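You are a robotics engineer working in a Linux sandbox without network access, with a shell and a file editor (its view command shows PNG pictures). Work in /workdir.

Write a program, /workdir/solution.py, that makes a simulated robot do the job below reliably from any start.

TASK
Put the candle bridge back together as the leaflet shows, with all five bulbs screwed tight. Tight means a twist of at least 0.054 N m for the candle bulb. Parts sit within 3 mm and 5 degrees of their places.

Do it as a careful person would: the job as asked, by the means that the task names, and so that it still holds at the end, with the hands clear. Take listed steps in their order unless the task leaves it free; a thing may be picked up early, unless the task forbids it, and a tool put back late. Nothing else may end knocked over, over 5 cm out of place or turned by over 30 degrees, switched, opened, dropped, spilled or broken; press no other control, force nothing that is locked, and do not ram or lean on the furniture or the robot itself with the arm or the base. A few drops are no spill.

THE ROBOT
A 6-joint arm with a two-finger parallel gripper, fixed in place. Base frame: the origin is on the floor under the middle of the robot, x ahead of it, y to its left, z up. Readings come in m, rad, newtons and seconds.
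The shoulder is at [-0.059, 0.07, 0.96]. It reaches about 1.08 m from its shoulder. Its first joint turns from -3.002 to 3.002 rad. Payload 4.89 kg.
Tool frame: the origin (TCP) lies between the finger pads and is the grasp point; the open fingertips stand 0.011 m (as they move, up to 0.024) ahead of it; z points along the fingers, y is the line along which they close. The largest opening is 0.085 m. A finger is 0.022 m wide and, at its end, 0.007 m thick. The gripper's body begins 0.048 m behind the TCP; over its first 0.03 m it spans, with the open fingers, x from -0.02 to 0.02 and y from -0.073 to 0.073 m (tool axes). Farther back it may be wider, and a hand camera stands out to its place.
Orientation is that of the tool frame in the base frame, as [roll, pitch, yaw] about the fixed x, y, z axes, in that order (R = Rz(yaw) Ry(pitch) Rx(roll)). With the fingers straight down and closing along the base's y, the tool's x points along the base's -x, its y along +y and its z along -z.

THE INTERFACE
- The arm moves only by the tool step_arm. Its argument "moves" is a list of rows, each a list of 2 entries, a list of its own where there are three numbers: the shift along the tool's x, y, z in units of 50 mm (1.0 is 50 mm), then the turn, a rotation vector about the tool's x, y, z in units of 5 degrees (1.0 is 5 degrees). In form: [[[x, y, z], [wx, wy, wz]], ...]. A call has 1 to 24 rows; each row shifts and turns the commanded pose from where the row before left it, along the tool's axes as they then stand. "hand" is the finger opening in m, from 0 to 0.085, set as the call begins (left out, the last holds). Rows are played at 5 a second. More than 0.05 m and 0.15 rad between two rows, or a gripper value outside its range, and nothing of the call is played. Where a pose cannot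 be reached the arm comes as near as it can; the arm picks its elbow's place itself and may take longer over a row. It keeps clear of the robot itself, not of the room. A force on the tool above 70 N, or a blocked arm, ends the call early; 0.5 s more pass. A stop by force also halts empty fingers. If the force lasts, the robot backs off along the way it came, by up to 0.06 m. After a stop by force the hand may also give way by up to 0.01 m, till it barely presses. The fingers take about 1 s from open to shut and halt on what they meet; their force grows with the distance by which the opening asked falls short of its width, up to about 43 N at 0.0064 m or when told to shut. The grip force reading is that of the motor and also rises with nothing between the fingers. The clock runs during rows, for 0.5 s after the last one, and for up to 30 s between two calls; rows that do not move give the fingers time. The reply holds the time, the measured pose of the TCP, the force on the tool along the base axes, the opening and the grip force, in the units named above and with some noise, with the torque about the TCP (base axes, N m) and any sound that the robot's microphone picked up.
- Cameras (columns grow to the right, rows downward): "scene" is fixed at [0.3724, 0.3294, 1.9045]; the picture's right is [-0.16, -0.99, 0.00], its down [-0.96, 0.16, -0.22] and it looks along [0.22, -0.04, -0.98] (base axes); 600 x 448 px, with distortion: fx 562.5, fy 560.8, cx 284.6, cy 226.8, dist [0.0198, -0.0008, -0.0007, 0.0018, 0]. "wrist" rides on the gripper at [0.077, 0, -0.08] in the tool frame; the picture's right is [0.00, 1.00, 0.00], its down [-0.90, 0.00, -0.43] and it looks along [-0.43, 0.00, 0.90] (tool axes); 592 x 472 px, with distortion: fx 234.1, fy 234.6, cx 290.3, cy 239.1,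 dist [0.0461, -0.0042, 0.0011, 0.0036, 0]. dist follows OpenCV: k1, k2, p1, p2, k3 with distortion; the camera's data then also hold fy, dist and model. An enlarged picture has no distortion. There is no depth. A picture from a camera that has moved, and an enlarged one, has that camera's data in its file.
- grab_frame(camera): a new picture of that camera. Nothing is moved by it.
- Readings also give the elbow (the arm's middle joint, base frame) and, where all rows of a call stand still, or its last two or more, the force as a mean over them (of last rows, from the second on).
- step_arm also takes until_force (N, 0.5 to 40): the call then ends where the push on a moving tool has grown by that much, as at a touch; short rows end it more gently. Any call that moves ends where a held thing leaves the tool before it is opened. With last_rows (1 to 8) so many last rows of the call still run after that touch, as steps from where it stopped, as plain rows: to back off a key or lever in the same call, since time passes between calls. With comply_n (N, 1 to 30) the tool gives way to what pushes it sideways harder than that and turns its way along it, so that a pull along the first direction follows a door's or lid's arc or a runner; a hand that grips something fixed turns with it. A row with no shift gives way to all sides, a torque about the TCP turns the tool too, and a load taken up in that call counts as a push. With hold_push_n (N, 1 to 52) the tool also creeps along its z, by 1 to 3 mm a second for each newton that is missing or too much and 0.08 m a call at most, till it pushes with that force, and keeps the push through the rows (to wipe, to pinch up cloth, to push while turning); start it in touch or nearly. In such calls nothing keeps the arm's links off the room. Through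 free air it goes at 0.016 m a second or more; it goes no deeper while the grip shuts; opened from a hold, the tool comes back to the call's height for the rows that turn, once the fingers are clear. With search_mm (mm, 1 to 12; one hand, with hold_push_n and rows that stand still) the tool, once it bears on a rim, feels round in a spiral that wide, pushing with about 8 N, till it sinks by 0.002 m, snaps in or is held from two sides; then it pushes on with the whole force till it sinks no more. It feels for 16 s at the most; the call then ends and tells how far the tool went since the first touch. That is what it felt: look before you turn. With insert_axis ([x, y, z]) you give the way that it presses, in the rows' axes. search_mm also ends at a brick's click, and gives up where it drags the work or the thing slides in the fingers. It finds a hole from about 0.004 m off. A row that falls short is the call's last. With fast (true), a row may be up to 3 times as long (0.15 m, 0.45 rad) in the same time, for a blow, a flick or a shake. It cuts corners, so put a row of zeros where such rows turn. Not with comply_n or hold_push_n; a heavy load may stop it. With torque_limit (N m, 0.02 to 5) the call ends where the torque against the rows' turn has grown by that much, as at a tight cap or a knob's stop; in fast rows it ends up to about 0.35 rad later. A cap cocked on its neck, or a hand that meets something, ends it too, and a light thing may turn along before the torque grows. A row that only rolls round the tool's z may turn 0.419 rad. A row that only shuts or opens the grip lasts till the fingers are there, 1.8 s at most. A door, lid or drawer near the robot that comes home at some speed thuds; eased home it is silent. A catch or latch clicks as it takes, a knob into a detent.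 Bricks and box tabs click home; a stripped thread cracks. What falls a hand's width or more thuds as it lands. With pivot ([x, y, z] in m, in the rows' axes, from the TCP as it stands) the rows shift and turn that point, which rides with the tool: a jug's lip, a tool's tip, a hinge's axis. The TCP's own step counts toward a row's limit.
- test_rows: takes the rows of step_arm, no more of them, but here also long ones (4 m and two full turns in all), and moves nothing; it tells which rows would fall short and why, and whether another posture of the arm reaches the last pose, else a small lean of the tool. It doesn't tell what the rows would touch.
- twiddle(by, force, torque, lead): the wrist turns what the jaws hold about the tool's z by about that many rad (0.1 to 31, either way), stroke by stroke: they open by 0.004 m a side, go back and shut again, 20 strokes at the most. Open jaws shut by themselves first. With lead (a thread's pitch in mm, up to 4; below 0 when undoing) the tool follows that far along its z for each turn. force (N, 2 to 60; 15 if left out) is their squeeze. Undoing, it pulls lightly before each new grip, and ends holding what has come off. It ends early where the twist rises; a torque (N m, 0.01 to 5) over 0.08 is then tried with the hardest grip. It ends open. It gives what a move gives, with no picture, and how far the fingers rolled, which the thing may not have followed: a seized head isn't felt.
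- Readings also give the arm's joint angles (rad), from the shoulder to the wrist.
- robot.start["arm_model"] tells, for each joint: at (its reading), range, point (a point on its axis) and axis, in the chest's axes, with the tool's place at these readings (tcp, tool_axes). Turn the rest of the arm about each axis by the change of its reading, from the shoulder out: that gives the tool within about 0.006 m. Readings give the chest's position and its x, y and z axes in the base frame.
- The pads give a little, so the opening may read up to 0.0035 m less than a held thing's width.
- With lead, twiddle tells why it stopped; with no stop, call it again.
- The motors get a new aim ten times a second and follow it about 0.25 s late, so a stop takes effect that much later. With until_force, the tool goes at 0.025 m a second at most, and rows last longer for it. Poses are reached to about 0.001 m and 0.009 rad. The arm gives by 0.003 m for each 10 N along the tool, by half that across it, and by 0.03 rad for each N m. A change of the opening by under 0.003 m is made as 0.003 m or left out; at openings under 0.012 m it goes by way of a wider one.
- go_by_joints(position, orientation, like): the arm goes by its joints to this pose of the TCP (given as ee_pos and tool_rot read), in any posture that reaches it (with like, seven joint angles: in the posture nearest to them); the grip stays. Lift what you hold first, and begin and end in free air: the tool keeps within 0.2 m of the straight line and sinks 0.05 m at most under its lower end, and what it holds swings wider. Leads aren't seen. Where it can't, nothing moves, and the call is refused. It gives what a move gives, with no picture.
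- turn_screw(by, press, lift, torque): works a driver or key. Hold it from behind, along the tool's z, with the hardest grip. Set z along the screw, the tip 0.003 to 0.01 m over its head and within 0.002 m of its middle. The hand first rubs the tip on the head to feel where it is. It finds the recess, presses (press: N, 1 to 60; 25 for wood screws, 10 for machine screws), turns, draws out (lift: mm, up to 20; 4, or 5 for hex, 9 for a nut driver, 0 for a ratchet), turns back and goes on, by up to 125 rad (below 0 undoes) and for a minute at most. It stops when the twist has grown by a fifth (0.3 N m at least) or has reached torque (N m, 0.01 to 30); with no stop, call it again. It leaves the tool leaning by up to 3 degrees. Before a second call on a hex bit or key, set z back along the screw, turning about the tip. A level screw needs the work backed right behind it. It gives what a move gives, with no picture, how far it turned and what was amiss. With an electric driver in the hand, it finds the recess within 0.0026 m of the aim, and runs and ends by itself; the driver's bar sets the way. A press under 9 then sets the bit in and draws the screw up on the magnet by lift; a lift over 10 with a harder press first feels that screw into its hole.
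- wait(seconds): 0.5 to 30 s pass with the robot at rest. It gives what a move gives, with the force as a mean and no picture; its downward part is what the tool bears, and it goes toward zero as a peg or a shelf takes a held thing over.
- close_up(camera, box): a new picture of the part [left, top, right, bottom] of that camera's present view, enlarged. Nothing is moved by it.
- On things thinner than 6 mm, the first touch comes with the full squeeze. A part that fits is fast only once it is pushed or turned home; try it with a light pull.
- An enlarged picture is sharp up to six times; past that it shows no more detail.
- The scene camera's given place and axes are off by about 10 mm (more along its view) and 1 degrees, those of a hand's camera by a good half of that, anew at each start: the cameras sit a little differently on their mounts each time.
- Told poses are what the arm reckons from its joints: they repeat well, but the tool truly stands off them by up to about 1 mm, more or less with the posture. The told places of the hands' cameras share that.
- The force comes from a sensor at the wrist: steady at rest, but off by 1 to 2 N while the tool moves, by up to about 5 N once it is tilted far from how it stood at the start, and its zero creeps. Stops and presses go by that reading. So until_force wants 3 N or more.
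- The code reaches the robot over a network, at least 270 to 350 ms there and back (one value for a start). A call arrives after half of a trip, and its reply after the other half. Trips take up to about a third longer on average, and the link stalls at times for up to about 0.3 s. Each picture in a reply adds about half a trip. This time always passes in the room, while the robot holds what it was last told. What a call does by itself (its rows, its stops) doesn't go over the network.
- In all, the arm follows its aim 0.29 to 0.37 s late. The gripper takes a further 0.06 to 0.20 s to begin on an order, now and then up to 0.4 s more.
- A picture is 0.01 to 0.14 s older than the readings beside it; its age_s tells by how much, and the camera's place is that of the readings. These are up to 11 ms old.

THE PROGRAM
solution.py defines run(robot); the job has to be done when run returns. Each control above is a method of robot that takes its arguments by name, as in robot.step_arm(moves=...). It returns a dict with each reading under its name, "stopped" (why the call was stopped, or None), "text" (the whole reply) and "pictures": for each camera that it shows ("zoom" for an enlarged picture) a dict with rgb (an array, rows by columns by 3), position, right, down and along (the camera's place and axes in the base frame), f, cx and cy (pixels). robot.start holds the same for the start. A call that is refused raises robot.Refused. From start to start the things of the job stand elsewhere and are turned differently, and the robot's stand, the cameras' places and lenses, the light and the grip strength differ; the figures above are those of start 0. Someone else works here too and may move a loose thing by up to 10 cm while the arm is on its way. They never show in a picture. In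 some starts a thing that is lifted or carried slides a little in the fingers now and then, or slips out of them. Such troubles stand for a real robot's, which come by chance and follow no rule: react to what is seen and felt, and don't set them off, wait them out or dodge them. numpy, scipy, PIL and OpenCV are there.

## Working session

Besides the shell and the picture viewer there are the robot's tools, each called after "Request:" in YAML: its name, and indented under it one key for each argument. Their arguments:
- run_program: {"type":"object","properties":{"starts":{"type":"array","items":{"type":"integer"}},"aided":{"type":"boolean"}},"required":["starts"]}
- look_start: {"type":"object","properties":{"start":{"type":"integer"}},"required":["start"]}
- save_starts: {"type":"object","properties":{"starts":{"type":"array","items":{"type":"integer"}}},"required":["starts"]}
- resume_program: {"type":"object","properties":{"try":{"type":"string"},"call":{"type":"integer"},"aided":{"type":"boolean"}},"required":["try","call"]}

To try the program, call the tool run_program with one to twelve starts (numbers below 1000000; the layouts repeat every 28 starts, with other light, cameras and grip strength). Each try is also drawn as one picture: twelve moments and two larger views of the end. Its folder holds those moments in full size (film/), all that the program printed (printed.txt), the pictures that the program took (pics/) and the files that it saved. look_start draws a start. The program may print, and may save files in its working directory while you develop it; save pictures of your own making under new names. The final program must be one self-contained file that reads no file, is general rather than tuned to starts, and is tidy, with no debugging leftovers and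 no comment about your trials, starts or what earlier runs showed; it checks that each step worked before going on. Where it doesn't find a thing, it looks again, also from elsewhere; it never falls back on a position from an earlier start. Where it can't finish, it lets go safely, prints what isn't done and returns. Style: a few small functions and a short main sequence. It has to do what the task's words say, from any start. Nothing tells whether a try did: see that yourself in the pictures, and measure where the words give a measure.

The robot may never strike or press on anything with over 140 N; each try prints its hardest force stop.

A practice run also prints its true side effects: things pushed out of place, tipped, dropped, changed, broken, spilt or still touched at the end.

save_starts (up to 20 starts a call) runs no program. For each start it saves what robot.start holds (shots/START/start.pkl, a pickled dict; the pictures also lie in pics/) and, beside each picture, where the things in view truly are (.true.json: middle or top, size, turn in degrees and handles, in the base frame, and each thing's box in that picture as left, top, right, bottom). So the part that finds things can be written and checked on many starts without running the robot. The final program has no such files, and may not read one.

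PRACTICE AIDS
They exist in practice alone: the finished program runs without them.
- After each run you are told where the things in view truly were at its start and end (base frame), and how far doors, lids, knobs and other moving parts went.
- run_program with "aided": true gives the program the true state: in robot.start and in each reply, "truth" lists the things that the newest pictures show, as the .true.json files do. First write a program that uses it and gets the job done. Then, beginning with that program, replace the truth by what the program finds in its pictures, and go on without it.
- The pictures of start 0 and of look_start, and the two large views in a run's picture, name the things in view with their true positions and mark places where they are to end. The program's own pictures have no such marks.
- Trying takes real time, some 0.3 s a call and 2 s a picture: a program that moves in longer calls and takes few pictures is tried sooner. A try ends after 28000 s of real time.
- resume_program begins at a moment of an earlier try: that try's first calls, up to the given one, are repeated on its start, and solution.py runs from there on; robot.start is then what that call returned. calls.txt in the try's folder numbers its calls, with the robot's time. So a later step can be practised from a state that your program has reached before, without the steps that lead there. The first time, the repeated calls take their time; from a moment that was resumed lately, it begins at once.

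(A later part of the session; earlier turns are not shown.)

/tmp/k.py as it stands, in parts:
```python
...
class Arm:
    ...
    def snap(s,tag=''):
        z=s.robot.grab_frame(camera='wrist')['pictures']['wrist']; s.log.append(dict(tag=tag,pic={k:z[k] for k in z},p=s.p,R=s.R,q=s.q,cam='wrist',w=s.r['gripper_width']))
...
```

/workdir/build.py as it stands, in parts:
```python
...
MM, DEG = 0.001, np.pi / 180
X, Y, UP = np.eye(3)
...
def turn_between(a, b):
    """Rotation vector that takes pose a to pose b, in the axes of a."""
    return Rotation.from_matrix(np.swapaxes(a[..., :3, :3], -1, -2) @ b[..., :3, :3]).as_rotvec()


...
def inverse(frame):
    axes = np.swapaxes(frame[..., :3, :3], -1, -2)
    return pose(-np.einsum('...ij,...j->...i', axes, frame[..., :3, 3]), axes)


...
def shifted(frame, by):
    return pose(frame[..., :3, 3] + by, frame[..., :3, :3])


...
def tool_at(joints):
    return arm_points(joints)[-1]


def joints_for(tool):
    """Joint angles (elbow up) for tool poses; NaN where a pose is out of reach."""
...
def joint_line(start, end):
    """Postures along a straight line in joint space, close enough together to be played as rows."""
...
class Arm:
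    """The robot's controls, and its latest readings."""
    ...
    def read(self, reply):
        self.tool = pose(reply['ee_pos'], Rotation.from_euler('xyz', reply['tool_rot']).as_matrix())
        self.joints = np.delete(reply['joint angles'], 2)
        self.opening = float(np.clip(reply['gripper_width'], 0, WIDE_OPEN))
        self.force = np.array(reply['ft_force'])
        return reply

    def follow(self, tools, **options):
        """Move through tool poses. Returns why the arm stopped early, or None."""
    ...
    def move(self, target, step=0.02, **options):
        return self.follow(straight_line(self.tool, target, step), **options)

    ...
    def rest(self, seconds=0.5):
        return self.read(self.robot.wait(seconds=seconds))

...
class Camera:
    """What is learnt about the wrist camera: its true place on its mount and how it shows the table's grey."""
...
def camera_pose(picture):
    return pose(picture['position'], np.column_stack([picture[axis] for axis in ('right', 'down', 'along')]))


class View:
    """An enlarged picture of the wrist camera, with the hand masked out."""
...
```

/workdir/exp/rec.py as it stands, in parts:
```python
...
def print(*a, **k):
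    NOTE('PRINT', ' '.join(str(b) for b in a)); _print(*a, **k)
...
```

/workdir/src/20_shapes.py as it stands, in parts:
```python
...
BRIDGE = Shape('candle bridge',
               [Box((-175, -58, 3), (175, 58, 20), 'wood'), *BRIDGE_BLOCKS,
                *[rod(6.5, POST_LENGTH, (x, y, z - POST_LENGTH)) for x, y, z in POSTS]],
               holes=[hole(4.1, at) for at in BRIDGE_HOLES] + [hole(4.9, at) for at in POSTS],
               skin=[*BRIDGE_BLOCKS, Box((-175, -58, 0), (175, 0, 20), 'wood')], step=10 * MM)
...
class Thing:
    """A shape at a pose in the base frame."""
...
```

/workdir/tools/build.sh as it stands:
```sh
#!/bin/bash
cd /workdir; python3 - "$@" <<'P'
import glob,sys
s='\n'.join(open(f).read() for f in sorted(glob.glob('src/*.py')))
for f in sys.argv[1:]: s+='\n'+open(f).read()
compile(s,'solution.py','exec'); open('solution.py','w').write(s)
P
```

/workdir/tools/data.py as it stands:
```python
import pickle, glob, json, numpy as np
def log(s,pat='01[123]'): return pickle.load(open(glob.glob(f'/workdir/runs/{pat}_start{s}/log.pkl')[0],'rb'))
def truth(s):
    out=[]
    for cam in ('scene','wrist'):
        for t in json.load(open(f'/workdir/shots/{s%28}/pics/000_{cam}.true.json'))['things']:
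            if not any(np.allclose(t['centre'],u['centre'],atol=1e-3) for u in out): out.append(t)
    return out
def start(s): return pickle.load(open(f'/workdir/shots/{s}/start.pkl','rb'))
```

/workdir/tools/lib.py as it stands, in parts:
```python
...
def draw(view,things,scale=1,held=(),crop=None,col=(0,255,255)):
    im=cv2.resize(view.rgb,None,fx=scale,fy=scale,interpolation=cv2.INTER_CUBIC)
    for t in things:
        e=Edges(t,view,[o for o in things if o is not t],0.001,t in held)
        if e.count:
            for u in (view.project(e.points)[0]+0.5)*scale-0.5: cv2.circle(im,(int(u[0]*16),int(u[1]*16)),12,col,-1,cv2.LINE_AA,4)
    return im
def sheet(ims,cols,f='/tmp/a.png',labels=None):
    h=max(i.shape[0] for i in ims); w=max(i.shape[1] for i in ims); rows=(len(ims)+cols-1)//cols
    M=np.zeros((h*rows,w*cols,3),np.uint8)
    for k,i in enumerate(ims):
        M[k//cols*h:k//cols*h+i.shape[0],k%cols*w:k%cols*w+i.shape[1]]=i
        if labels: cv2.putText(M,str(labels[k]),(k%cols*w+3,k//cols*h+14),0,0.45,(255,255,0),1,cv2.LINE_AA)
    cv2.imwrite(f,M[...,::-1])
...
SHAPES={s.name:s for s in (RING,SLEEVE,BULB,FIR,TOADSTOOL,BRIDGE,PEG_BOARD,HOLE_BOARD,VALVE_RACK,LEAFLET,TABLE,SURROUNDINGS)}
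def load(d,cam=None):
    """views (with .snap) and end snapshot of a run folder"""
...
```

Request:
run_program:
  starts: [0,9,23,21]

```text
start 0: the program ran to its end; ended at 1550 s after 515 calls; force stops 0; side effects: bridge tree is still touched; picture: runs/018_start0/film.png
truly, at the start (base frame, m): candle bridge middle [0.726, 0.238, 0.821], turned -85.0 degrees; drip ring middle [0.851, 0.568, 0.746], turned 28.0 degrees; candle sleeve middle [0.551, 0.391, 0.77], turned -150.0 degrees; drip ring middle [0.552, 0.653, 0.746], turned 87.0 degrees; candle sleeve middle [0.645, 0.502, 0.782], turned -72.0 degrees; drip ring middle [0.843, 0.456, 0.746], turned -101.0 degrees; candle sleeve middle [0.632, 0.648, 0.77], turned -111.0 degrees; drip ring middle [0.814, 0.668, 0.746], turned -153.0 degrees; candle sleeve middle [0.556, 0.448, 0.782], turned -62.0 degrees; drip ring middle [0.765, 0.485, 0.758], turned -90.0 degrees; candle sleeve middle [0.563, 0.325, 0.77], turned -100.0 degrees; fir tree middle [0.582, 0.229, 0.777], turned -32.0 degrees; toadstool middle [0.508, 0.161, 0.768], turned -94.0 degrees; fir tree middle [0.848, 0.117, 0.777], turned 10.0 degrees; candle bulb middle [0.641, -0.155, 0.748], turned -179.0 degrees; candle bulb middle [0.649, 0.134, 0.747], turned 100.0 degrees
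truly, at the end (base frame, m): candle bridge middle [0.725, 0.239, 0.821], turned -85.0 degrees; drip ring middle [0.749, 0.312, 0.818], turned 71.0 degrees; candle sleeve middle [0.761, 0.172, 0.846], turned -169.0 degrees; drip ring middle [0.766, 0.102, 0.791], turned 111.0 degrees; candle sleeve middle [0.645, 0.502, 0.782], turned -72.0 degrees; drip ring middle [0.761, 0.172, 0.818], turned -96.0 degrees; candle sleeve middle [0.766, 0.102, 0.819], turned -111.0 degrees; drip ring middle [0.743, 0.381, 0.791], turned 89.0 degrees; candle sleeve middle [0.704, 0.349, 0.769], turned 54.0 degrees; drip ring middle [0.765, 0.485, 0.758], turned -90.0 degrees; candle sleeve middle [0.743, 0.381, 0.819], turned -90.0 degrees; fir tree middle [0.685, 0.341, 0.819], turned -65.0 degrees; toadstool middle [0.508, 0.161, 0.768], turned -94.0 degrees; fir tree middle [0.848, 0.117, 0.777], turned 10.0 degrees; candle bulb middle [0.761, 0.172, 0.891], turned 9.0 degrees; candle bulb middle [0.767, 0.102, 0.864], turned -16.0 degrees
drip ring at +0 mm: the drip ring cannot be grasped
drip ring at +0 mm: the drip ring cannot be grasped
drip ring at +0 mm: the drip ring cannot be grasped
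drip ring at +0 mm: the drip ring cannot be grasped
candle sleeve at +0 mm: the candle sleeve is not where it was
candle sleeve at +0 mm: no candle sleeve was found
candle sleeve at +0 mm: no candle sleeve was found
candle sleeve at +0 mm: the candle sleeve is not where it was
candle bulb at -70 mm: the fingers did not get hold of the candle bulb
fir tree at -105 mm: the fir tree does not go in
Traceback (most recent call last):
  File "solution.py", line 1683, in run
    job.work_on(seat)
    ~~~~~~~~~~~^^^^^^
  File "solution.py", line 1655, in work_on
    self.insert(seat)
    ~~~~~~~~~~~^^^^^^
  File "solution.py", line 1593, in insert
    raise Trouble(f'the {seat.shape.name} does not go in')
<run_path>.Trouble: the fir tree does not go in

During handling of the above exception, another exception occurred:

Traceback (most recent call last):
  File "solution.py", line 1747, in run
    try: main(_Counted(robot))
         ~~~~^^^^^^^^^^^^^^^^^
  File "solution.py", line 1686, in run
    job.recover()
    ~~~~~~~~~~~^^
  File "solution.py", line 1673, in recover
    self.put_aside()
    ~~~~~~~~~~~~~~^^
  File "solution.py", line 1609, in put_aside
    raise Trouble(f'there is no place to lay the {shape.name} down')
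<run_path>.Trouble: there is no place to lay the fir tree down
real 1569 cpu 76 calls 515

start 9: the program ran to its end; ended at 877 s after 304 calls; force stops 0; side effects: bridge bulb is still touched; picture: runs/018_start9/film.png
truly, at the start (base frame, m): candle bridge middle [0.605, 0.28, 0.821], turned -90.0 degrees; drip ring middle [0.388, 0.523, 0.746], turned 93.0 degrees; candle sleeve middle [0.571, 0.697, 0.77], turned 32.0 degrees; drip ring middle [0.77, 0.606, 0.746], turned -170.0 degrees; candle sleeve middle [0.583, 0.599, 0.782], turned 126.0 degrees; drip ring middle [0.707, 0.329, 0.746], turned 145.0 degrees; candle sleeve middle [0.729, 0.472, 0.77], turned -57.0 degrees; drip ring middle [0.635, 0.584, 0.758], turned 115.0 degrees; candle sleeve middle [0.382, 0.451, 0.77], turned -26.0 degrees; drip ring middle [0.467, 0.281, 0.746], turned -72.0 degrees; candle sleeve middle [0.504, 0.458, 0.749], turned 4.0 degrees; fir tree middle [0.783, 0.042, 0.755], turned -91.0 degrees; toadstool middle [0.483, 0.172, 0.768], turned -103.0 degrees; fir tree middle [0.637, -0.117, 0.764], turned 40.0 degrees; candle bulb middle [0.702, 0.18, 0.748], turned -129.0 degrees; candle bulb middle [0.488, 0.239, 0.748], turned -94.0 degrees
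truly, at the end (base frame, m): candle bridge middle [0.606, 0.281, 0.821], turned -90.0 degrees; drip ring middle [0.636, 0.351, 0.818], turned 6.0 degrees; candle sleeve middle [0.636, 0.351, 0.846], turned 35.0 degrees; candle sleeve middle [0.636, 0.211, 0.846], turned 60.0 degrees; drip ring middle [0.636, 0.141, 0.791], turned 73.0 degrees; drip ring middle [0.636, 0.211, 0.818], turned 79.0 degrees; candle sleeve middle [0.636, 0.141, 0.819], turned -67.0 degrees; drip ring middle [0.636, 0.281, 0.845], turned -71.0 degrees; candle sleeve middle [0.636, 0.281, 0.873], turned -15.0 degrees; fir tree middle [0.783, 0.042, 0.755], turned -91.0 degrees; toadstool middle [0.483, 0.172, 0.768], turned -103.0 degrees; fir tree middle [0.637, -0.117, 0.764], turned 40.0 degrees; candle bulb middle [0.702, 0.18, 0.748], turned -129.0 degrees; candle bulb middle [0.382, 0.025, 0.748], turned -172.0 degrees; candle bulb middle [0.636, 0.141, 0.864], turned 172.0 degrees; candle bulb middle [0.639, 0.351, 0.924], turned -177.0 degrees
candle bulb at -70 mm: the candle bulb cannot be seated as it is held
Traceback (most recent call last):
  File "solution.py", line 1683, in run
    job.work_on(seat)
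    ~~~~~~~~~~~^^^^^^
  File "solution.py", line 1655, in work_on
    self.insert(seat)
    ~~~~~~~~~~~^^^^^^
  File "solution.py", line 1580, in insert
    bridge, frame = self.hover(seat)
                    ~~~~~~~~~~^^^^^^
  File "solution.py", line 1567, in hover
    raise Trouble(f'the {seat.shape.name} cannot be seated as it is held')
<run_path>.Trouble: the candle bulb cannot be seated as it is held

During handling of the above exception, another exception occurred:

Traceback (most recent call last):
  File "solution.py", line 1747, in run
    try: main(_Counted(robot))
         ~~~~^^^^^^^^^^^^^^^^^
  File "solution.py", line 1686, in run
    job.recover()
    ~~~~~~~~~~~^^
  File "solution.py", line 1673, in recover
    self.put_aside()
    ~~~~~~~~~~~~~~^^
  File "solution.py", line 1609, in put_aside
    raise Trouble(f'there is no place to lay the {shape.name} down')
<run_path>.Trouble: there is no place to lay the candle bulb down
real 938 cpu 37 calls 304

start 23: the program ran to its end; ended at 1366 s after 500 calls; force stops 0; side effects: bridge tree is still touched; picture: runs/018_start23/film.png
truly, at the start (base frame, m): candle bridge middle [0.512, 0.277, 0.821], turned 73.0 degrees; drip ring middle [0.674, 0.712, 0.746], turned 141.0 degrees; candle sleeve middle [0.462, 0.69, 0.749], turned -7.0 degrees; drip ring middle [0.46, 0.522, 0.758], turned 159.0 degrees; candle sleeve middle [0.655, 0.643, 0.782], turned 150.0 degrees; drip ring middle [0.396, 0.516, 0.75], turned 18.0 degrees; candle sleeve middle [0.736, 0.54, 0.77], turned -157.0 degrees; drip ring middle [0.765, 0.456, 0.746], turned 130.0 degrees; candle sleeve middle [0.638, 0.498, 0.782], turned 163.0 degrees; drip ring middle [0.83, 0.61, 0.746], turned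 -141.0 degrees; candle sleeve middle [0.727, 0.359, 0.77], turned -116.0 degrees; fir tree middle [0.383, 0.047, 0.777], turned -95.0 degrees; toadstool middle [0.713, 0.144, 0.768], turned -133.0 degrees; fir tree middle [0.391, -0.012, 0.777], turned -10.0 degrees; candle bulb middle [0.501, 0.079, 0.748], turned -16.0 degrees; candle bulb middle [0.722, -0.023, 0.748], turned 148.0 degrees
truly, at the end (base frame, m): candle bridge middle [0.51, 0.273, 0.821], turned 73.0 degrees; drip ring middle [0.46, 0.214, 0.818], turned 139.0 degrees; candle sleeve middle [0.481, 0.281, 0.873], turned -124.0 degrees; drip ring middle [0.501, 0.348, 0.818], turned 156.0 degrees; candle sleeve middle [0.501, 0.348, 0.846], turned 150.0 degrees; drip ring middle [0.481, 0.281, 0.845], turned -4.0 degrees; candle sleeve middle [0.46, 0.214, 0.846], turned -131.0 degrees; drip ring middle [0.522, 0.415, 0.791], turned 123.0 degrees; candle sleeve middle [0.522, 0.415, 0.819], turned 159.0 degrees; drip ring middle [0.44, 0.148, 0.791], turned 94.0 degrees; candle sleeve middle [0.44, 0.148, 0.819], turned -116.0 degrees; fir tree middle [0.511, 0.168, 0.819], turned -161.0 degrees; toadstool middle [0.713, 0.144, 0.768], turned -133.0 degrees; fir tree middle [0.391, -0.012, 0.777], turned -10.0 degrees; candle bulb middle [0.501, 0.079, 0.748], turned -16.0 degrees; candle bulb middle [0.522, 0.416, 0.864], turned 95.0 degrees
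candle bulb at +140 mm: the bridge is not where it was
fir tree at -105 mm: the fir tree is not where it was
fir tree at -105 mm: the fir tree does not go in
Traceback (most recent call last):
  File "solution.py", line 1683, in run
    job.work_on(seat)
    ~~~~~~~~~~~^^^^^^
  File "solution.py", line 1655, in work_on
    self.insert(seat)
    ~~~~~~~~~~~^^^^^^
  File "solution.py", line 1593, in insert
    raise Trouble(f'the {seat.shape.name} does not go in')
<run_path>.Trouble: the fir tree does not go in

During handling of the above exception, another exception occurred:

Traceback (most recent call last):
  File "solution.py", line 1747, in run
    try: main(_Counted(robot))
         ~~~~^^^^^^^^^^^^^^^^^
  File "solution.py", line 1686, in run
    job.recover()
    ~~~~~~~~~~~^^
  File "solution.py", line 1673, in recover
    self.put_aside()
    ~~~~~~~~~~~~~~^^
  File "solution.py", line 1609, in put_aside
    raise Trouble(f'there is no place to lay the {shape.name} down')
<run_path>.Trouble: there is no place to lay the fir tree down
real 1315 cpu 62 calls 500

start 21: the program ran to its end; ended at 669 s after 287 calls; force stops 0; side effects: bridge bulb is still touched; picture: runs/018_start21/film.png
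truly, at the start (base frame, m): candle bridge middle [0.555, 0.23, 0.821], turned -90.0 degrees; drip ring middle [0.36, 0.345, 0.746], turned 150.0 degrees; candle sleeve middle [0.425, 0.377, 0.77], turned 56.0 degrees; drip ring middle [0.368, 0.607, 0.754], turned -161.0 degrees; candle sleeve middle [0.623, 0.479, 0.782], turned 128.0 degrees; drip ring middle [0.439, 0.264, 0.746], turned -47.0 degrees; candle sleeve middle [0.682, 0.306, 0.77], turned 129.0 degrees; drip ring middle [0.711, 0.528, 0.746], turned -149.0 degrees; candle sleeve middle [0.684, 0.403, 0.77], turned 8.0 degrees; drip ring middle [0.73, 0.632, 0.746], turned 179.0 degrees; candle sleeve middle [0.642, 0.396, 0.77], turned 79.0 degrees; fir tree middle [0.426, 0.075, 0.777], turned -130.0 degrees; toadstool middle [0.353, 0.072, 0.768], turned 121.0 degrees; fir tree middle [0.728, -0.152, 0.777], turned -99.0 degrees; candle bulb middle [0.451, -0.02, 0.777], turned -111.0 degrees; candle bulb middle [0.314, 0.175, 0.748], turned -126.0 degrees
truly, at the end (base frame, m): candle bridge middle [0.555, 0.23, 0.821], turned -90.0 degrees; drip ring middle [0.586, 0.37, 0.791], turned 146.0 degrees; candle sleeve middle [0.586, 0.091, 0.819], turned 56.0 degrees; drip ring middle [0.586, 0.16, 0.818], turned -155.0 degrees; candle sleeve middle [0.585, 0.3, 0.846], turned -133.0 degrees; drip ring middle [0.585, 0.23, 0.845], turned -42.0 degrees; candle sleeve middle [0.585, 0.37, 0.819], turned 128.0 degrees; drip ring middle [0.586, 0.091, 0.791], turned -174.0 degrees; candle sleeve middle [0.585, 0.16, 0.846], turned 10.0 degrees; drip ring middle [0.585, 0.301, 0.818], turned -165.0 degrees; candle sleeve middle [0.585, 0.23, 0.873], turned 81.0 degrees; fir tree middle [0.426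, 0.075, 0.777], turned -130.0 degrees; toadstool middle [0.353, 0.072, 0.768], turned 121.0 degrees; fir tree middle [0.728, -0.152, 0.777], turned -99.0 degrees; candle bulb middle [0.451, -0.02, 0.777], turned -111.0 degrees; candle bulb middle [0.59, 0.368, 0.892], turned -177.0 degrees
drip ring at +70 mm: the fingers did not get hold of the drip ring
drip ring at +0 mm: the drip ring is not where it was
candle bulb at -140 mm: the candle bulb keeps shifting in the fingers
Traceback (most recent call last):
  File "solution.py", line 1683, in run
    job.work_on(seat)
    ~~~~~~~~~~~^^^^^^
  File "solution.py", line 1655, in work_on
    self.insert(seat)
    ~~~~~~~~~~~^^^^^^
  File "solution.py", line 1580, in insert
    bridge, frame = self.hover(seat)
                    ~~~~~~~~~~^^^^^^
  File "solution.py", line 1574, in hover
    raise Trouble(f'the {seat.shape.name} keeps shifting in the fingers')
<run_path>.Trouble: the candle bulb keeps shifting in the fingers

During handling of the above exception, another exception occurred:

Traceback (most recent call last):
  File "solution.py", line 1747, in run
    try: main(_Counted(robot))
         ~~~~^^^^^^^^^^^^^^^^^
  File "solution.py", line 1686, in run
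    job.recover()
    ~~~~~~~~~~~^^
  File "solution.py", line 1673, in recover
    self.put_aside()
    ~~~~~~~~~~~~~~^^
  File "solution.py", line 1609, in put_aside
    raise Trouble(f'there is no place to lay the {shape.name} down')
<run_path>.Trouble: there is no place to lay the candle bulb down
real 602 cpu 37 calls 287
```

```bash
cd /workdir && cut -c1-170 runs/018_start0/notes.txt | awk 'NR<=22 || NR>60' | head -120
```

```text
v16 c36 inspect <ring [813 669 747] t2> [<ring [813 669 748] t0>] []
v16 c36 plan cost 2.4 tilt 30/30 w 39.4+5.0
v17 c39 pre <ring [814 669 748] t0> 0.88 (0.90 -0.56 0.00)
v17 c41 grip None 0.83 38.90 39.40 (0.00 0.10 -2.30)
v18 c45 held <ring [742 381 877] t2> 0.94 (-1.60 0.20 -0.82) 1.31
v19 c46 bridge <bridge [726 239 825] t0> 0.87 (0.74 0.27 0.74)
v19 c48 insert (-0.00 0.55 3.02) None 63.38 64.00 (-0.30 1.60 -0.40)
v20 c51 bridge <bridge [726 239 825] t0> 0.86 (0.66 0.26 0.66)
v20 c51 sits <ring [743 382 793] t2> 0.94 (-0.64 0.70 -0.01) 1.93
v22 c55 inspect <ring [551 654 747] t1> [<ring [551 655 748] t0>] []
v22 c55 plan cost 1.3 tilt 0/0 w 39.4+5.0
v23 c57 pre <ring [551 655 748] t0> 0.84 (0.01 0.43 0.00)
v23 c59 grip None 0.60 38.90 39.40 (0.10 0.10 0.10)
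v24 c62 held <ring [766 103 877] t1> 0.86 (-0.52 1.38 -0.14) 0.77
v25 c63 bridge <bridge [725 239 824] t0> 0.73 (-0.46 -0.13 -0.02)
v25 c65 insert (0.82 -0.07 2.82) stopped in row 21: FORCE 59.98 64.00 (-0.40 -0.30 0.50)
v26 c68 bridge <bridge [725 239 824] t0> 0.73 (-0.44 0.21 -0.03)
v26 c68 sits <ring [767 102 793] t0> 0.92 (0.45 0.28 0.54) 0.50
v28 c72 inspect <ring [848 569 747] t0> [<ring [850 569 747] t0>] []
v28 c72 plan cost 2.1 tilt 20/20 w 39.4+5.0
v29 c74 pre <ring [850 570 747] t0> 0.89 (0.13 0.20 0.00)
v29 c76 grip None 0.41 39.30 39.40 (-0.50 1.20 -1.80)
v76 c189 bridge <bridge [725 238 825] t0> 0.67 (-1.25 -2.02 0.18)
v76 c189 sits <sleeve [767 102 821] t0> 0.98 (0.10 0.71 1.06) 0.14
v78 c193 inspect <sleeve [556 445 792] t1> [<sleeve [550 392 771] t0> <sleeve [555 449 783] t1>] []
v78 c193 plan cost 0.7 tilt 1/0 w 18.4+5.0
v79 c195 pre <sleeve [556 450 783] t1> 1.00 (0.73 0.53 0.00)
v79 c197 grip None 0.54 18.20 18.44 (0.60 -0.10 -0.80)
v80 c200 held <sleeve [750 313 929] t0> 0.94 (0.19 0.92 -0.28) 0.60
v81 c201 bridge <bridge [726 239 824] t0> 0.71 (-0.07 -0.76 -0.32)
v82 c203 held <sleeve [748 313 929] t1> 0.79 (-0.25 -1.89 -0.29) 0.14
v83 c204 bridge <bridge [726 239 825] t0> 0.65 (0.24 -1.38 0.16)
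v83 c206 insert (-0.13 0.25 2.83) stopped in row 7: FORCE -0.53 60.00 (0.00 -0.20 0.50)
v84 c209 held <sleeve [748 313 929] t1> 0.80 (-0.64 -1.85 -0.62) 0.10
v85 c210 bridge <bridge [726 238 824] t0> 0.65 (-0.18 -1.60 0.05)
v85 c212 insert (-0.49 -0.44 3.25) stopped in row 7: FORCE -0.45 60.00 (0.10 0.10 0.50)
v86 c215 held <sleeve [748 313 928] t0> 0.76 (-0.67 -1.82 0.45) 0.20
v87 c216 bridge <bridge [726 239 824] t0> 0.65 (-0.19 -1.43 -0.07)
v87 c218 insert (0.84 0.32 3.65) stopped in row 7: FORCE 0.15 60.00 (0.30 -0.10 0.10)
v88 c221 held <sleeve [755 321 937] t3> 0.62 (10.09 -0.99 -8.27) 2.59
v89 c222 bridge <bridge [726 239 824] t0> 0.65 (-0.17 -1.44 0.03)
v90 c225 held <sleeve [749 313 930] t1> 0.55 (-1.53 -1.46 0.52) 1.18
v91 c226 bridge <bridge [726 239 824] t0> 0.72 (-0.41 -1.22 -0.20)
v91 c228 insert (-0.64 -0.20 2.58) stopped in row 17: FORCE 44.22 60.00 (-2.30 0.50 0.90)
v92 c231 bridge <bridge [726 239 824] t0> 0.71 (-0.43 -1.39 0.07)
v92 c231 sits <sleeve [752 310 825] t24> 0.20 (-4.14 -10.53 -19.43) 23.52
v94 c235 inspect <sleeve [550 392 771] t0> [<sleeve [550 392 771] t0>] []
v94 c235 plan cost 0.8 tilt 0/0 w 18.4+5.0
v95 c237 pre <sleeve [550 392 771] t0> 0.98 (-0.44 -0.15 0.00)
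v95 c239 grip None 1.02 18.20 18.44 (0.20 -0.10 -0.20)
v96 c242 held <sleeve [763 172 929] t1> 0.76 (0.24 0.23 -0.44) 0.36
v97 c243 bridge <bridge [725 238 824] t0> 0.68 (-1.30 -1.61 0.18)
v97 c245 insert (0.16 0.20 2.93) None 59.67 60.00 (2.10 -3.40 1.10)
v98 c248 bridge <bridge [725 238 825] t0> 0.71 (-1.44 -1.51 0.16)
v98 c248 sits <sleeve [761 172 849] t0> 0.96 (-0.23 0.33 1.78) 0.20
v106 c264 inspect <sleeve [645 502 771] t0> [] []
v106 c264 PRINT candle sleeve at +0 mm: the candle sleeve is not where it was
v112 c276 PRINT candle sleeve at +0 mm: no candle sleeve was found
v118 c288 PRINT candle sleeve at +0 mm: no candle sleeve was found
v126 c304 inspect <sleeve [645 502 771] t0> [] []
v126 c304 PRINT candle sleeve at +0 mm: the candle sleeve is not where it was
v128 c308 inspect <bulb [602  51 750] t87> [<bulb [602  52 748] t89>] []
v128 c308 plan cost 2.7 tilt 29/60 w 15.2+5.0
v129 c310 pre <bulb [603  52 748] t89> 0.97 (1.09 -0.07 0.00)
v129 c312 grip None 0.79 15.20 15.20 (-0.80 -2.00 1.00)
v130 c315 held <bulb [746 382 900] t0> 0.91 (-1.84 0.78 -0.68) 0.28
v131 c316 bridge <bridge [726 239 825] t0> 0.72 (-0.62 -0.70 0.21)
v131 c318 insert (0.29 0.14 3.66) None 5.34 5.00 (-0.90 5.80 -3.70)
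v132 c322 bridge <bridge [726 239 824] t0> 0.66 (-1.55 -0.33 -0.25)
v132 c322 sits <bulb [744 381 871] t0> 0.98 (0.29 -0.20 0.71) 0.21
v133 c323 bridge <bridge [726 239 824] t0> 0.66 (-1.54 -0.37 -0.31)
v133 c325 twiddle None 17.63 (1.12 -1.00 -4.26) [0.03 -0.03 0.01]
v133 c326 twiddle the twist at the wrist rose to the torque asked for 1.36 (1.22 -1.00 -4.36) [-0.04 0.03 0.00]
v134 c329 bridge <bridge [726 239 824] t0> 0.72 (-1.27 -0.56 -0.05)
v134 c329 sits <bulb [744 381 866] t0> 0.95 (0.07 0.30 1.08) 0.30
v136 c333 inspect <bulb [649 135 749] t90> [<bulb [649 135 748] t90>] []
v136 c333 plan cost 2.5 tilt 50/40 w 15.2+5.0
v137 c336 pre <bulb [649 135 748] t90> 1.00 (0.24 0.17 0.00)
v137 c338 grip None 0.51 14.90 15.20 (0.20 3.00 -4.10)
v138 c341 held <bulb [767 104 900] t3> 1.00 (2.45 0.68 -0.47) 2.62
v139 c342 bridge <bridge [725 239 824] t0> 0.91 (-0.74 -0.40 -0.01)
v139 c344 insert (-0.16 -0.51 2.75) None 2.95 5.00 (1.60 -2.50 5.90)
v140 c348 bridge <bridge [725 239 824] t0> 0.64 (-1.51 -0.62 -0.25)
v140 c348 sits <bulb [767 102 870] t1> 0.90 (0.50 0.10 0.14) 0.56
v141 c349 bridge <bridge [725 239 824] t0> 0.65 (-1.55 -0.55 -0.17)
v141 c351 twiddle None 17.98 (0.34 -0.96 -3.90) [0.03 0.02 -0.01]
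v141 c352 twiddle the twist at the wrist rose to the torque asked for 0.66 (1.14 -0.76 -4.10) [0.01 -0.09 0.01]
v142 c355 bridge <bridge [724 239 825] t0> 0.69 (-2.15 -0.39 0.17)
v142 c355 sits <bulb [766 102 866] t0> 0.98 (0.27 0.26 0.63) 0.28
v144 c359 inspect <bulb [482  57 749] t90> [<bulb [482  58 749] t90>] []
v144 c359 plan cost 1.4 tilt 0/90 w 15.2+5.0
v145 c361 pre <bulb [481  58 749] t90> 1.00 (-0.21 -0.27 0.00)
v145 c363 grip None 0.53 14.90 15.20 (-0.10 -0.10 0.10)
v145 c366 aside None (0.38 0.24 0.22) (0.00 0.10 -0.40)
v147 c372 inspect <bulb [559 337 749] t90> [<bulb [562 336 748] t90>] []
v147 c372 plan cost 2.7 tilt 30/60 w 15.2+5.0
v148 c375 pre <bulb [562 335 748] t90> 0.94 (0.12 -0.87 0.00)
v148 c377 grip None 0.23 0.00 15.20 (0.00 1.20 -3.10)
v148 c379 PRINT candle bulb at -70 mm: the fingers did not get hold of the candle bulb
v150 c383 inspect <bulb [562 336 748] t90> [<bulb [614 316 749] t89>] []
v150 c383 plan cost 4.6 tilt 39/50 w 15.2+5.0
v151 c386 pre <bulb [615 316 749] t89> 1.00 (0.27 0.21 0.00)
v151 c388 grip None 0.88 14.90 15.20 (-0.20 1.70 -3.40)
v152 c391 held <bulb [749 313 925] t2> 0.99 (-0.20 -0.91 -0.04) 1.83
v153 c392 bridge <bridge [725 239 825] t0> 0.91 (0.08 -0.66 0.19)
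v153 c394 insert (0.20 -0.04 3.18) None 5.32 5.00 (-0.60 3.10 -2.10)
v154 c398 bridge <bridge [725 240 824] t0> 0.67 (-0.44 0.66 0.03)
v154 c398 sits <bulb [748 313 898] t0> 0.97 (-0.29 0.17 0.14) 0.39
v155 c399 bridge <bridge [725 240 824] t0> 0.68 (-0.41 0.67 0.04)
v155 c401 twiddle the twist at the wrist rose to the torque asked for 18.41 (1.65 -0.78 -4.11) [0.03 -0.02 0.01]
v156 c404 bridge <bridge [725 241 824] t0> 0.71 (-0.76 1.01 -0.12)
v156 c404 sits <bulb [749 313 892] t0> 1.00 (0.30 -0.02 0.42) 0.35
v158 c408 inspect <bulb [ 640 -155  749] t90> [<bulb [ 640 -154  749] t90>] []
v158 c408 plan cost 1.4 tilt 0/90 w 50.0+5.0
v159 c410 pre <bulb [ 640 -154  749] t90> 0.99 (-0.19 0.14 0.00)
v159 c412 grip None 0.75 50.50 50.00 (-0.30 -0.60 0.00)
v159 c415 aside None (0.12 0.13 -0.09) (-0.30 -0.10 1.60)
v161 c421 inspect <bulb [559 337 749] t90> [<bulb [558 340 749] t90>] []
v161 c421 plan cost 2.6 tilt 40/50 w 15.2+5.0
v162 c423 pre <bulb [559 340 749] t90> 1.00 (0.50 -0.07 0.00)
```

View /workdir/runs/018_start0/film.png

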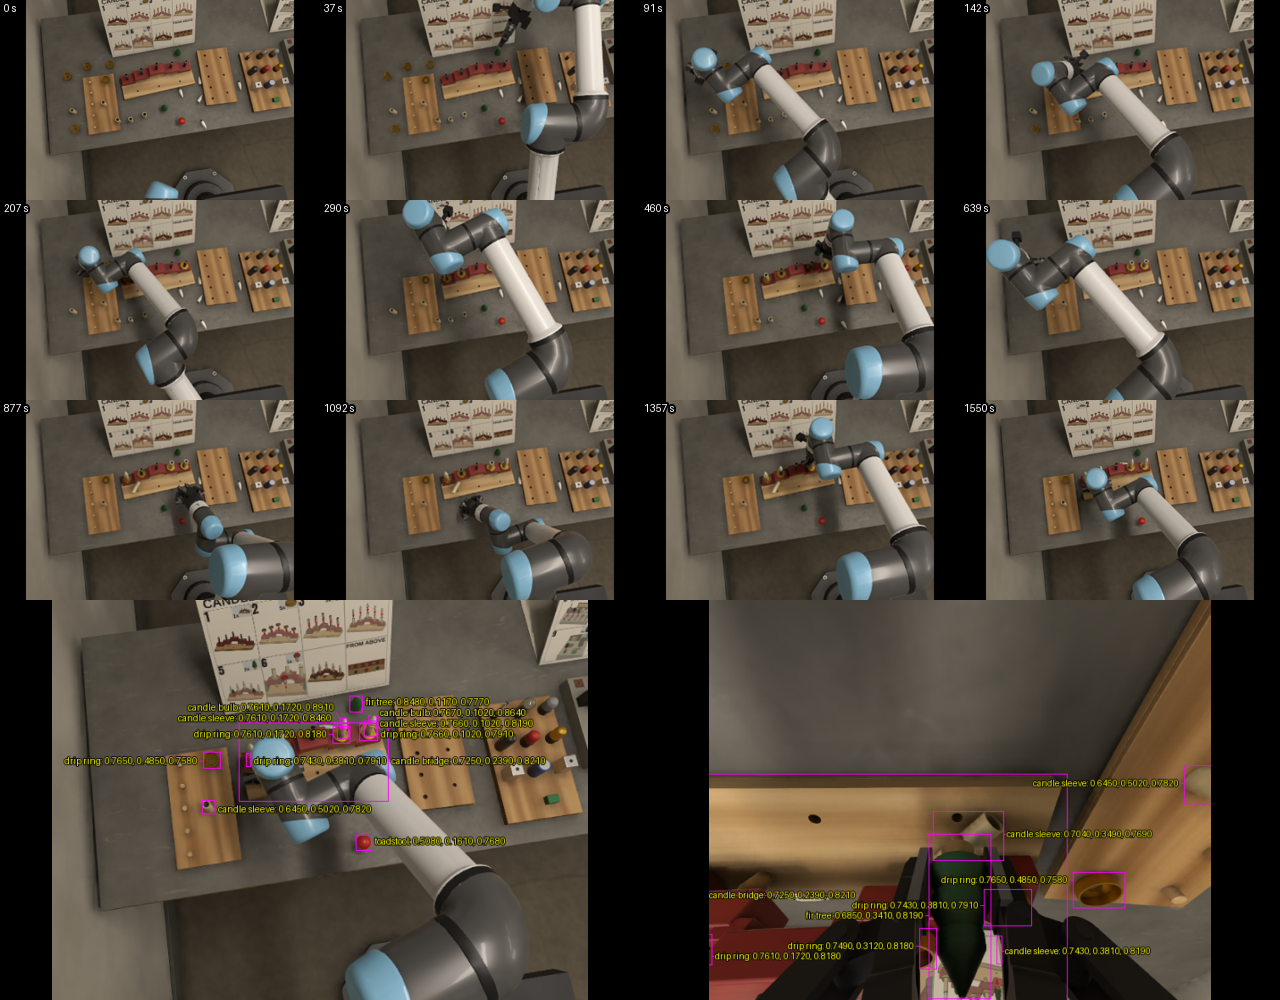

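```bash
cd /workdir && cat >> tools/lib.py <<'E'
def notes_of(d): return [l for l in pickle.load(open(f'/workdir/runs/{d}/log.pkl','rb')) if l[0]=='note']
def load_some(d,idx):
    L=[l for l in pickle.load(open(f'/workdir/runs/{d}/log.pkl','rb')) if l[0]=='view']; files=sorted(glob.glob(f'/workdir/runs/{d}/pics/*_zoom.png'),key=lambda f:int(os.path.basename(f).split('_')[0]))
    cam=Camera(); V=[]
    for i in idx:
        l=L[i]; p=dict(l[1]); p['rgb']=cv2.imread(files[i])[...,::-1].copy()
        if l[4]: cam.mount=l[4]['mount'].copy(); cam.grey=l[4]['grey']
        v=View(cam,p,l[2],l[3],l[5]); v.snap=l[4]; v.meta=l[1]; v.index=i; v.opening=l[3]; V.append(v)
    return V
def noted(d,i):
    out=[]
    for n in notes_of(d):
        if n[2]==i and n[1] in('held','bridge','sits','pre'): out.append(Thing(SHAPES[n[3][0][0]],n[3][0][1]))
        if n[2] in(i,i+1) and n[1]=='inspect': out+=[Thing(SHAPES[a],b) for a,b in n[3][1]]
    return out
def show(d,idx,cols=3,size=440,f='/tmp/a.png',marks=True):
    ims=[]
    for v in load_some(d,idx):
        im=draw(v,noted(d,v.index) if marks else [],2,held=[]) ; 
        if marks and v.snap and v.snap['held']: im=draw(v,T:=noted(d,v.index),2,held=[t for t in T if t.shape is not BRIDGE])
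        ims.append(cv2.resize(im,(size,int(size*im.shape[0]/im.shape[1])),interpolation=cv2.INTER_AREA))
    sheet(ims,cols,f,list(idx))
E
cat > /tmp/t5.py <<'E'
exec(open('/workdir/tools/lib.py').read())
d='018_start0'
for v in load_some(d,range(79,93)):
    print(v.index, 'view-arm', (inverse(tool_at(v.snap['joints']))@v.tool)[:3,3]*1e3, 'part in tool', inverse(v.snap['grip'])[:3,3]*1e3, inverse(v.snap['grip'])[:3,2], v.meta.get('age_s'))
show(d,[80,81,82,83,86,88,90,91,92])
E
python3 /tmp/t5.py
```

```text
79 view-arm [ 0.473 -0.267  0.595] part in tool [ 1.999  1.303 59.858] [-0.013 -0.003 -1.   ] 0.034
80 view-arm [0.145 0.237 0.216] part in tool [-0.035  0.062 58.364] [ 0.     0.006 -1.   ] 0.041
81 view-arm [0.145 0.237 0.216] part in tool [ 0.363  1.131 58.156] [-0.009 -0.002 -1.   ] 0.026
82 view-arm [ 0.02  -1.745 -0.903] part in tool [ 0.363  1.131 58.156] [-0.009 -0.002 -1.   ] 0.048
83 view-arm [ 0.091 -1.774 -0.918] part in tool [ 0.339  1.102 58.143] [-0.01  -0.002 -1.   ] 0.02
84 view-arm [ 0.207 -1.68  -1.048] part in tool [ 0.339  1.102 58.143] [-0.01  -0.002 -1.   ] 0.039
85 view-arm [ 0.207 -1.68  -1.048] part in tool [ 0.293  1.149 58.218] [-0.01  -0.003 -1.   ] 0.03
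86 view-arm [ 0.07  -2.908 -0.322] part in tool [ 0.293  1.149 58.218] [-0.01  -0.003 -1.   ] 0.035
87 view-arm [ 0.072 -2.906 -0.322] part in tool [-0.068  1.232 58.76 ] [-0.014 -0.002 -1.   ] 0.037
88 view-arm [ 0.013 -3.273  1.243] part in tool [-0.068  1.232 58.76 ] [-0.014 -0.002 -1.   ] 0.026
89 view-arm [ 0.008 -3.283  1.343] part in tool [11.756  2.098 50.609] [-0.061  0.004 -0.998] 0.017
90 view-arm [-1.558 -1.253  0.053] part in tool [11.756  2.098 50.609] [-0.061  0.004 -0.998] 0.022
91 view-arm [-1.554 -1.257 -0.034] part in tool [12.79   2.182 51.024] [-0.086  0.002 -0.996] 0.017
92 view-arm [-2.072 -1.756  0.191] part in tool [12.79   2.182 51.024] [-0.086  0.002 -0.996] 0.021
```

View /tmp/a.png

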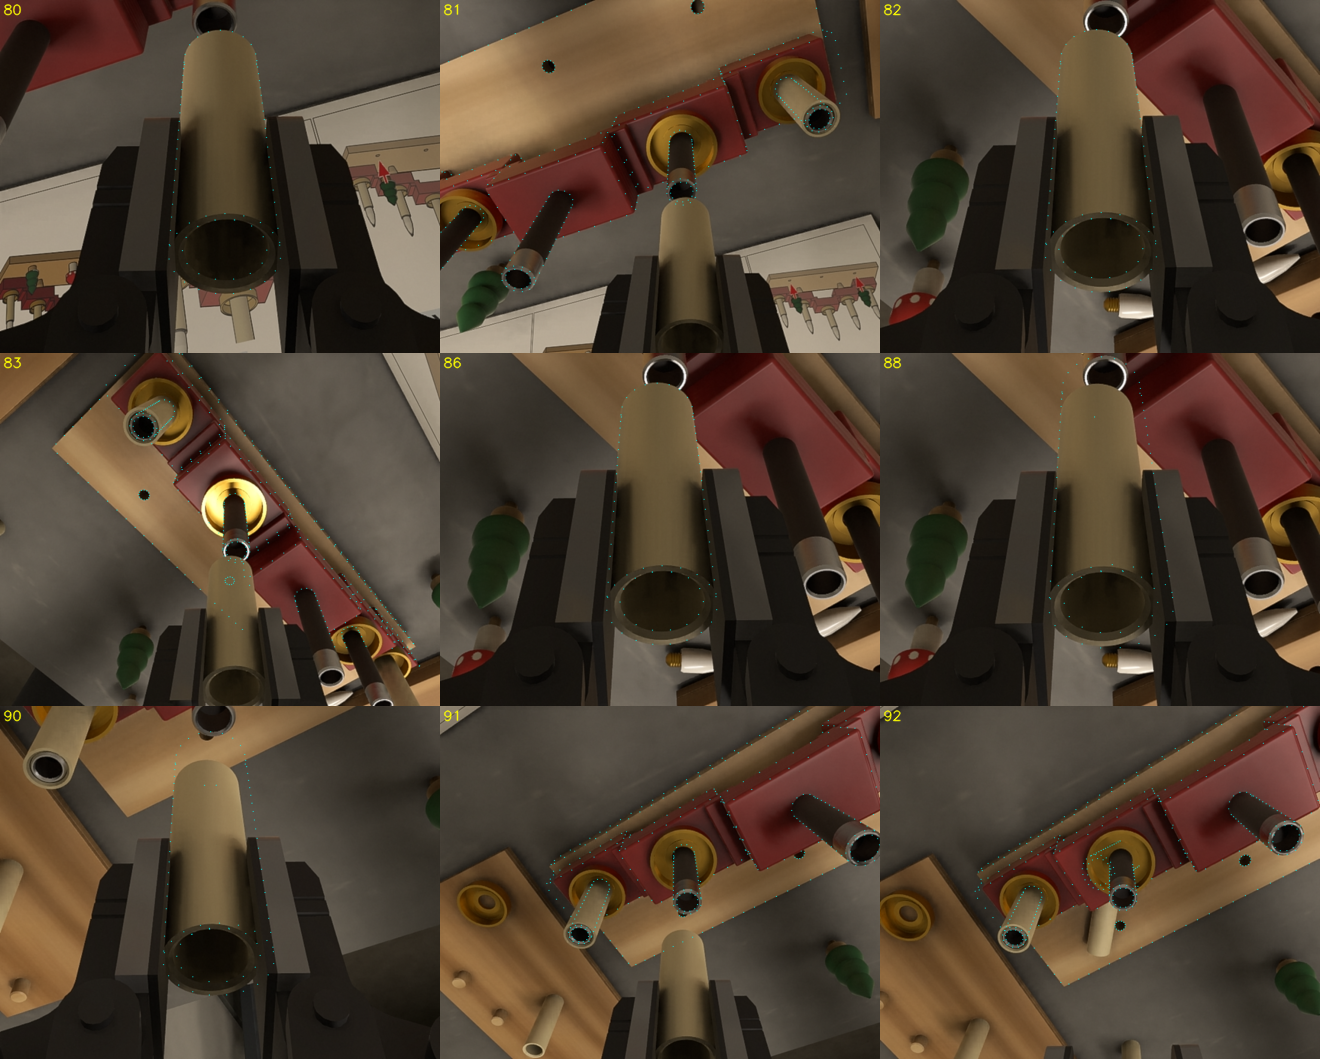

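```bash
cd /workdir && sed -n '1,3p;198,212p' runs/018_start0/calls.txt | cut -c1-260; ls runs/018_start0/pics | sed -n '160,168p'; cat runs/018_start0/pics/$(ls runs/018_start0/pics | grep json | sed -n '83p'); grep -n "close_up" exp/*.py | head; cat exp/e8.py
```

```text
1 2.3 s step_arm
2 5.3 s step_arm
3 5.7 s close_up
198 497.3 s step_arm
199 500.1 s step_arm
200 500.5 s close_up
201 501.1 s close_up
202 505.8 s step_arm
203 506.1 s close_up
204 506.7 s close_up
205 508.9 s step_arm
206 511.3 s step_arm
207 513.3 s step_arm
208 514.9 s step_arm
209 515.4 s close_up
210 515.9 s close_up
211 518.2 s step_arm
212 520.6 s step_arm
229_zoom.png
231_zoom.json
231_zoom.png
234_zoom.json
234_zoom.png
239_zoom.json
239_zoom.png
240_zoom.json
240_zoom.png
{"position": [0.6749, 0.3326, 1.0381], "right": [0.261, 0.9653, 0.0037], "down": [0.8708, -0.2371, 0.4308], "along": [0.4167, -0.1092, -0.9024], "f": 806.0, "cx": 289.5, "cy": -18.2, "age_s": 0.041}exp/base.py:47:        r=s.robot.close_up(camera=cam,box=[int(u-hw),int(v-hh),int(u+hw),int(v+hh)])
exp/e6.py:14:            z=robot.close_up(camera='wrist',box=box)['pictures']['zoom']
def run(robot):
    np.set_printoptions(suppress=True, precision=1, linewidth=170)
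    arm=Arm(robot)
    goal=joints_for(pose([.6,.3,1.1],axes_from(-UP,-X)))
    arm.follow(tool_at(joint_line(arm.joints,goal))); arm.rest(); t0=arm.tool
    def go(rows):
        arm.read(robot.step_arm(moves=[[list(np.array(r)/50),[0,0,0]] for r in rows]+[STILL])); return (inverse(t0)@arm.tool)[:3,3]*1e3
    for d in ([.2,0,0],[-.2,0,0],[0,.2,0],[0,0,.2]):
        print(d); print(np.array([go([d]) for k in range(12)]).T)
    print('detours'); 
    for away in ([0,0,-5],[5,0,0],[3,3,-3]):
        t0=arm.tool
        print(np.array([go([away,-np.array(away)+[.2,0,0]]) for k in range(10)]).T)
    t0=arm.tool
    print(np.array([go([[0,0,2]]) for k in range(12)]).T)
```

```bash
cd /workdir && cat > /tmp/t6.py <<'E'
exec(open('/workdir/tools/lib.py').read())
J=[v.snap['joints'].round(3).tolist() for v in load_some('018_start0',[80,82,90,96])]
open('/workdir/exp/e9.py','w').write('''
def run(robot):
    np.set_printoptions(suppress=True, precision=2, linewidth=170)
    arm=Arm(robot)
    for n,q in enumerate(%s):
        goal=joints_for(shifted(tool_at(np.array(q)),0.05*UP)); T=tool_at(goal)
        arm.follow(tool_at(joint_line(arm.joints,goal)))
        for k in range(2):
            a=arm.tool; r=robot.close_up(camera='wrist',box=[100,100,400,340]); V=camera_pose(r['pictures']['zoom'])@inverse(arm.camera_on_tool)
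            if n==0 and k==0: print(list(r))
            arm.rest(1.0); b=arm.tool
            print(n,'end',(a-T)[:3,3]*1e3,turn_between(T,a)/DEG,'pic',(V-T)[:3,3]*1e3,turn_between(T,V)/DEG,'rest',(b-T)[:3,3]*1e3,turn_between(T,b)/DEG)
            arm.move(shifted(T,0.02*UP)); arm.follow(T[None])
'''%J)
E
python3 /tmp/t6.py && tools/build.sh exp/e9.py
```

```text
(no output)
```

Request:
run_program:
  starts: [0]

```text
start 0: the program ran to its end; ended at 69 s after 37 calls; force stops 0; side effects: none; picture: runs/019_start0/film.png
truly, at the start (base frame, m): candle bridge middle [0.726, 0.238, 0.821], turned -85.0 degrees; drip ring middle [0.851, 0.568, 0.746], turned 28.0 degrees; candle sleeve middle [0.551, 0.391, 0.77], turned -150.0 degrees; drip ring middle [0.552, 0.653, 0.746], turned 87.0 degrees; candle sleeve middle [0.645, 0.502, 0.782], turned -72.0 degrees; drip ring middle [0.843, 0.456, 0.746], turned -101.0 degrees; candle sleeve middle [0.632, 0.648, 0.77], turned -111.0 degrees; drip ring middle [0.814, 0.668, 0.746], turned -153.0 degrees; candle sleeve middle [0.556, 0.448, 0.782], turned -62.0 degrees; drip ring middle [0.765, 0.485, 0.758], turned -90.0 degrees; candle sleeve middle [0.563, 0.325, 0.77], turned -100.0 degrees; fir tree middle [0.582, 0.229, 0.777], turned -32.0 degrees; toadstool middle [0.508, 0.161, 0.768], turned -94.0 degrees; fir tree middle [0.848, 0.117, 0.777], turned 10.0 degrees; candle bulb middle [0.641, -0.155, 0.748], turned -179.0 degrees; candle bulb middle [0.649, 0.134, 0.747], turned 100.0 degrees
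truly, at the end (base frame, m): candle bridge middle [0.726, 0.238, 0.821], turned -85.0 degrees; drip ring middle [0.851, 0.568, 0.746], turned 28.0 degrees; candle sleeve middle [0.551, 0.391, 0.77], turned -150.0 degrees; drip ring middle [0.552, 0.653, 0.746], turned 87.0 degrees; candle sleeve middle [0.645, 0.502, 0.782], turned -72.0 degrees; drip ring middle [0.843, 0.456, 0.746], turned -101.0 degrees; candle sleeve middle [0.632, 0.648, 0.77], turned -111.0 degrees; drip ring middle [0.814, 0.668, 0.746], turned -153.0 degrees; candle sleeve middle [0.556, 0.448, 0.782], turned -62.0 degrees; drip ring middle [0.765, 0.485, 0.758], turned -90.0 degrees; candle sleeve middle [0.563, 0.325, 0.77], turned -100.0 degrees; fir tree middle [0.582, 0.229, 0.777], turned -32.0 degrees; toadstool middle [0.508, 0.161, 0.768], turned -94.0 degrees; fir tree middle [0.848, 0.117, 0.777], turned 10.0 degrees; candle bulb middle [0.641, -0.155, 0.748], turned -179.0 degrees; candle bulb middle [0.649, 0.134, 0.747], turned 100.0 degrees
['stopped', 'text', '2.01 times; it has an f, cx and cy of its own', 'pictures']
0 end [-0.18 -0.67 -0.39] [0.11 0.26 0.09] pic [-0.58 -0.48 -0.15] [0.11 0.15 0.11] rest [-0.28 -0.57 -0.39] [0.11 0.15 0.09]
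0 end [-0.08  0.73  0.11] [-0.   -0.37  0.15] pic [-0.19  0.43  0.22] [ 0.05 -0.34  0.1 ] rest [-0.08  0.73  0.11] [-0.   -0.25  0.15]
1 end [ 0.28 -0.28  0.22] [-0.06  0.08 -0.08] pic [-1.12  0.47  0.45] [ 0.02 -0.05 -0.1 ] rest [ 0.28 -0.38  0.32] [-0.17  0.08 -0.08]
1 end [-0.02 -0.18  0.12] [ 0.23 -0.08  0.21] pic [-1.88  0.8  -0.02] [ 0.34 -0.21  0.22] rest [-0.12 -0.18  0.12] [ 0.23 -0.08  0.21]
2 end [0.47 0.04 0.02] [-0.24  0.09  0.13] pic [-0.38  1.99  0.13] [-0.14 -0.12  0.18] rest [ 0.47 -0.06  0.02] [-0.24  0.09  0.24]
2 end [ 0.67 -0.06  0.02] [ 0.27 -0.02  0.13] pic [-0.08  1.73  0.34] [ 0.33 -0.26  0.15] rest [0.67 0.04 0.02] [ 0.27 -0.02  0.13]
3 end [0.18 0.76 0.18] [-0.09  0.04 -0.09] pic [-0.01  2.45  0.41] [-0.02 -0.25 -0.17] rest [0.18 0.86 0.18] [-0.09  0.04 -0.09]
3 end [ 0.28  0.46 -0.52] [0.03 0.1  0.2 ] pic [-0.4   2.73 -0.1 ] [ 0.05 -0.17  0.16] rest [ 0.28  0.36 -0.42] [0.03 0.1  0.2 ]
```

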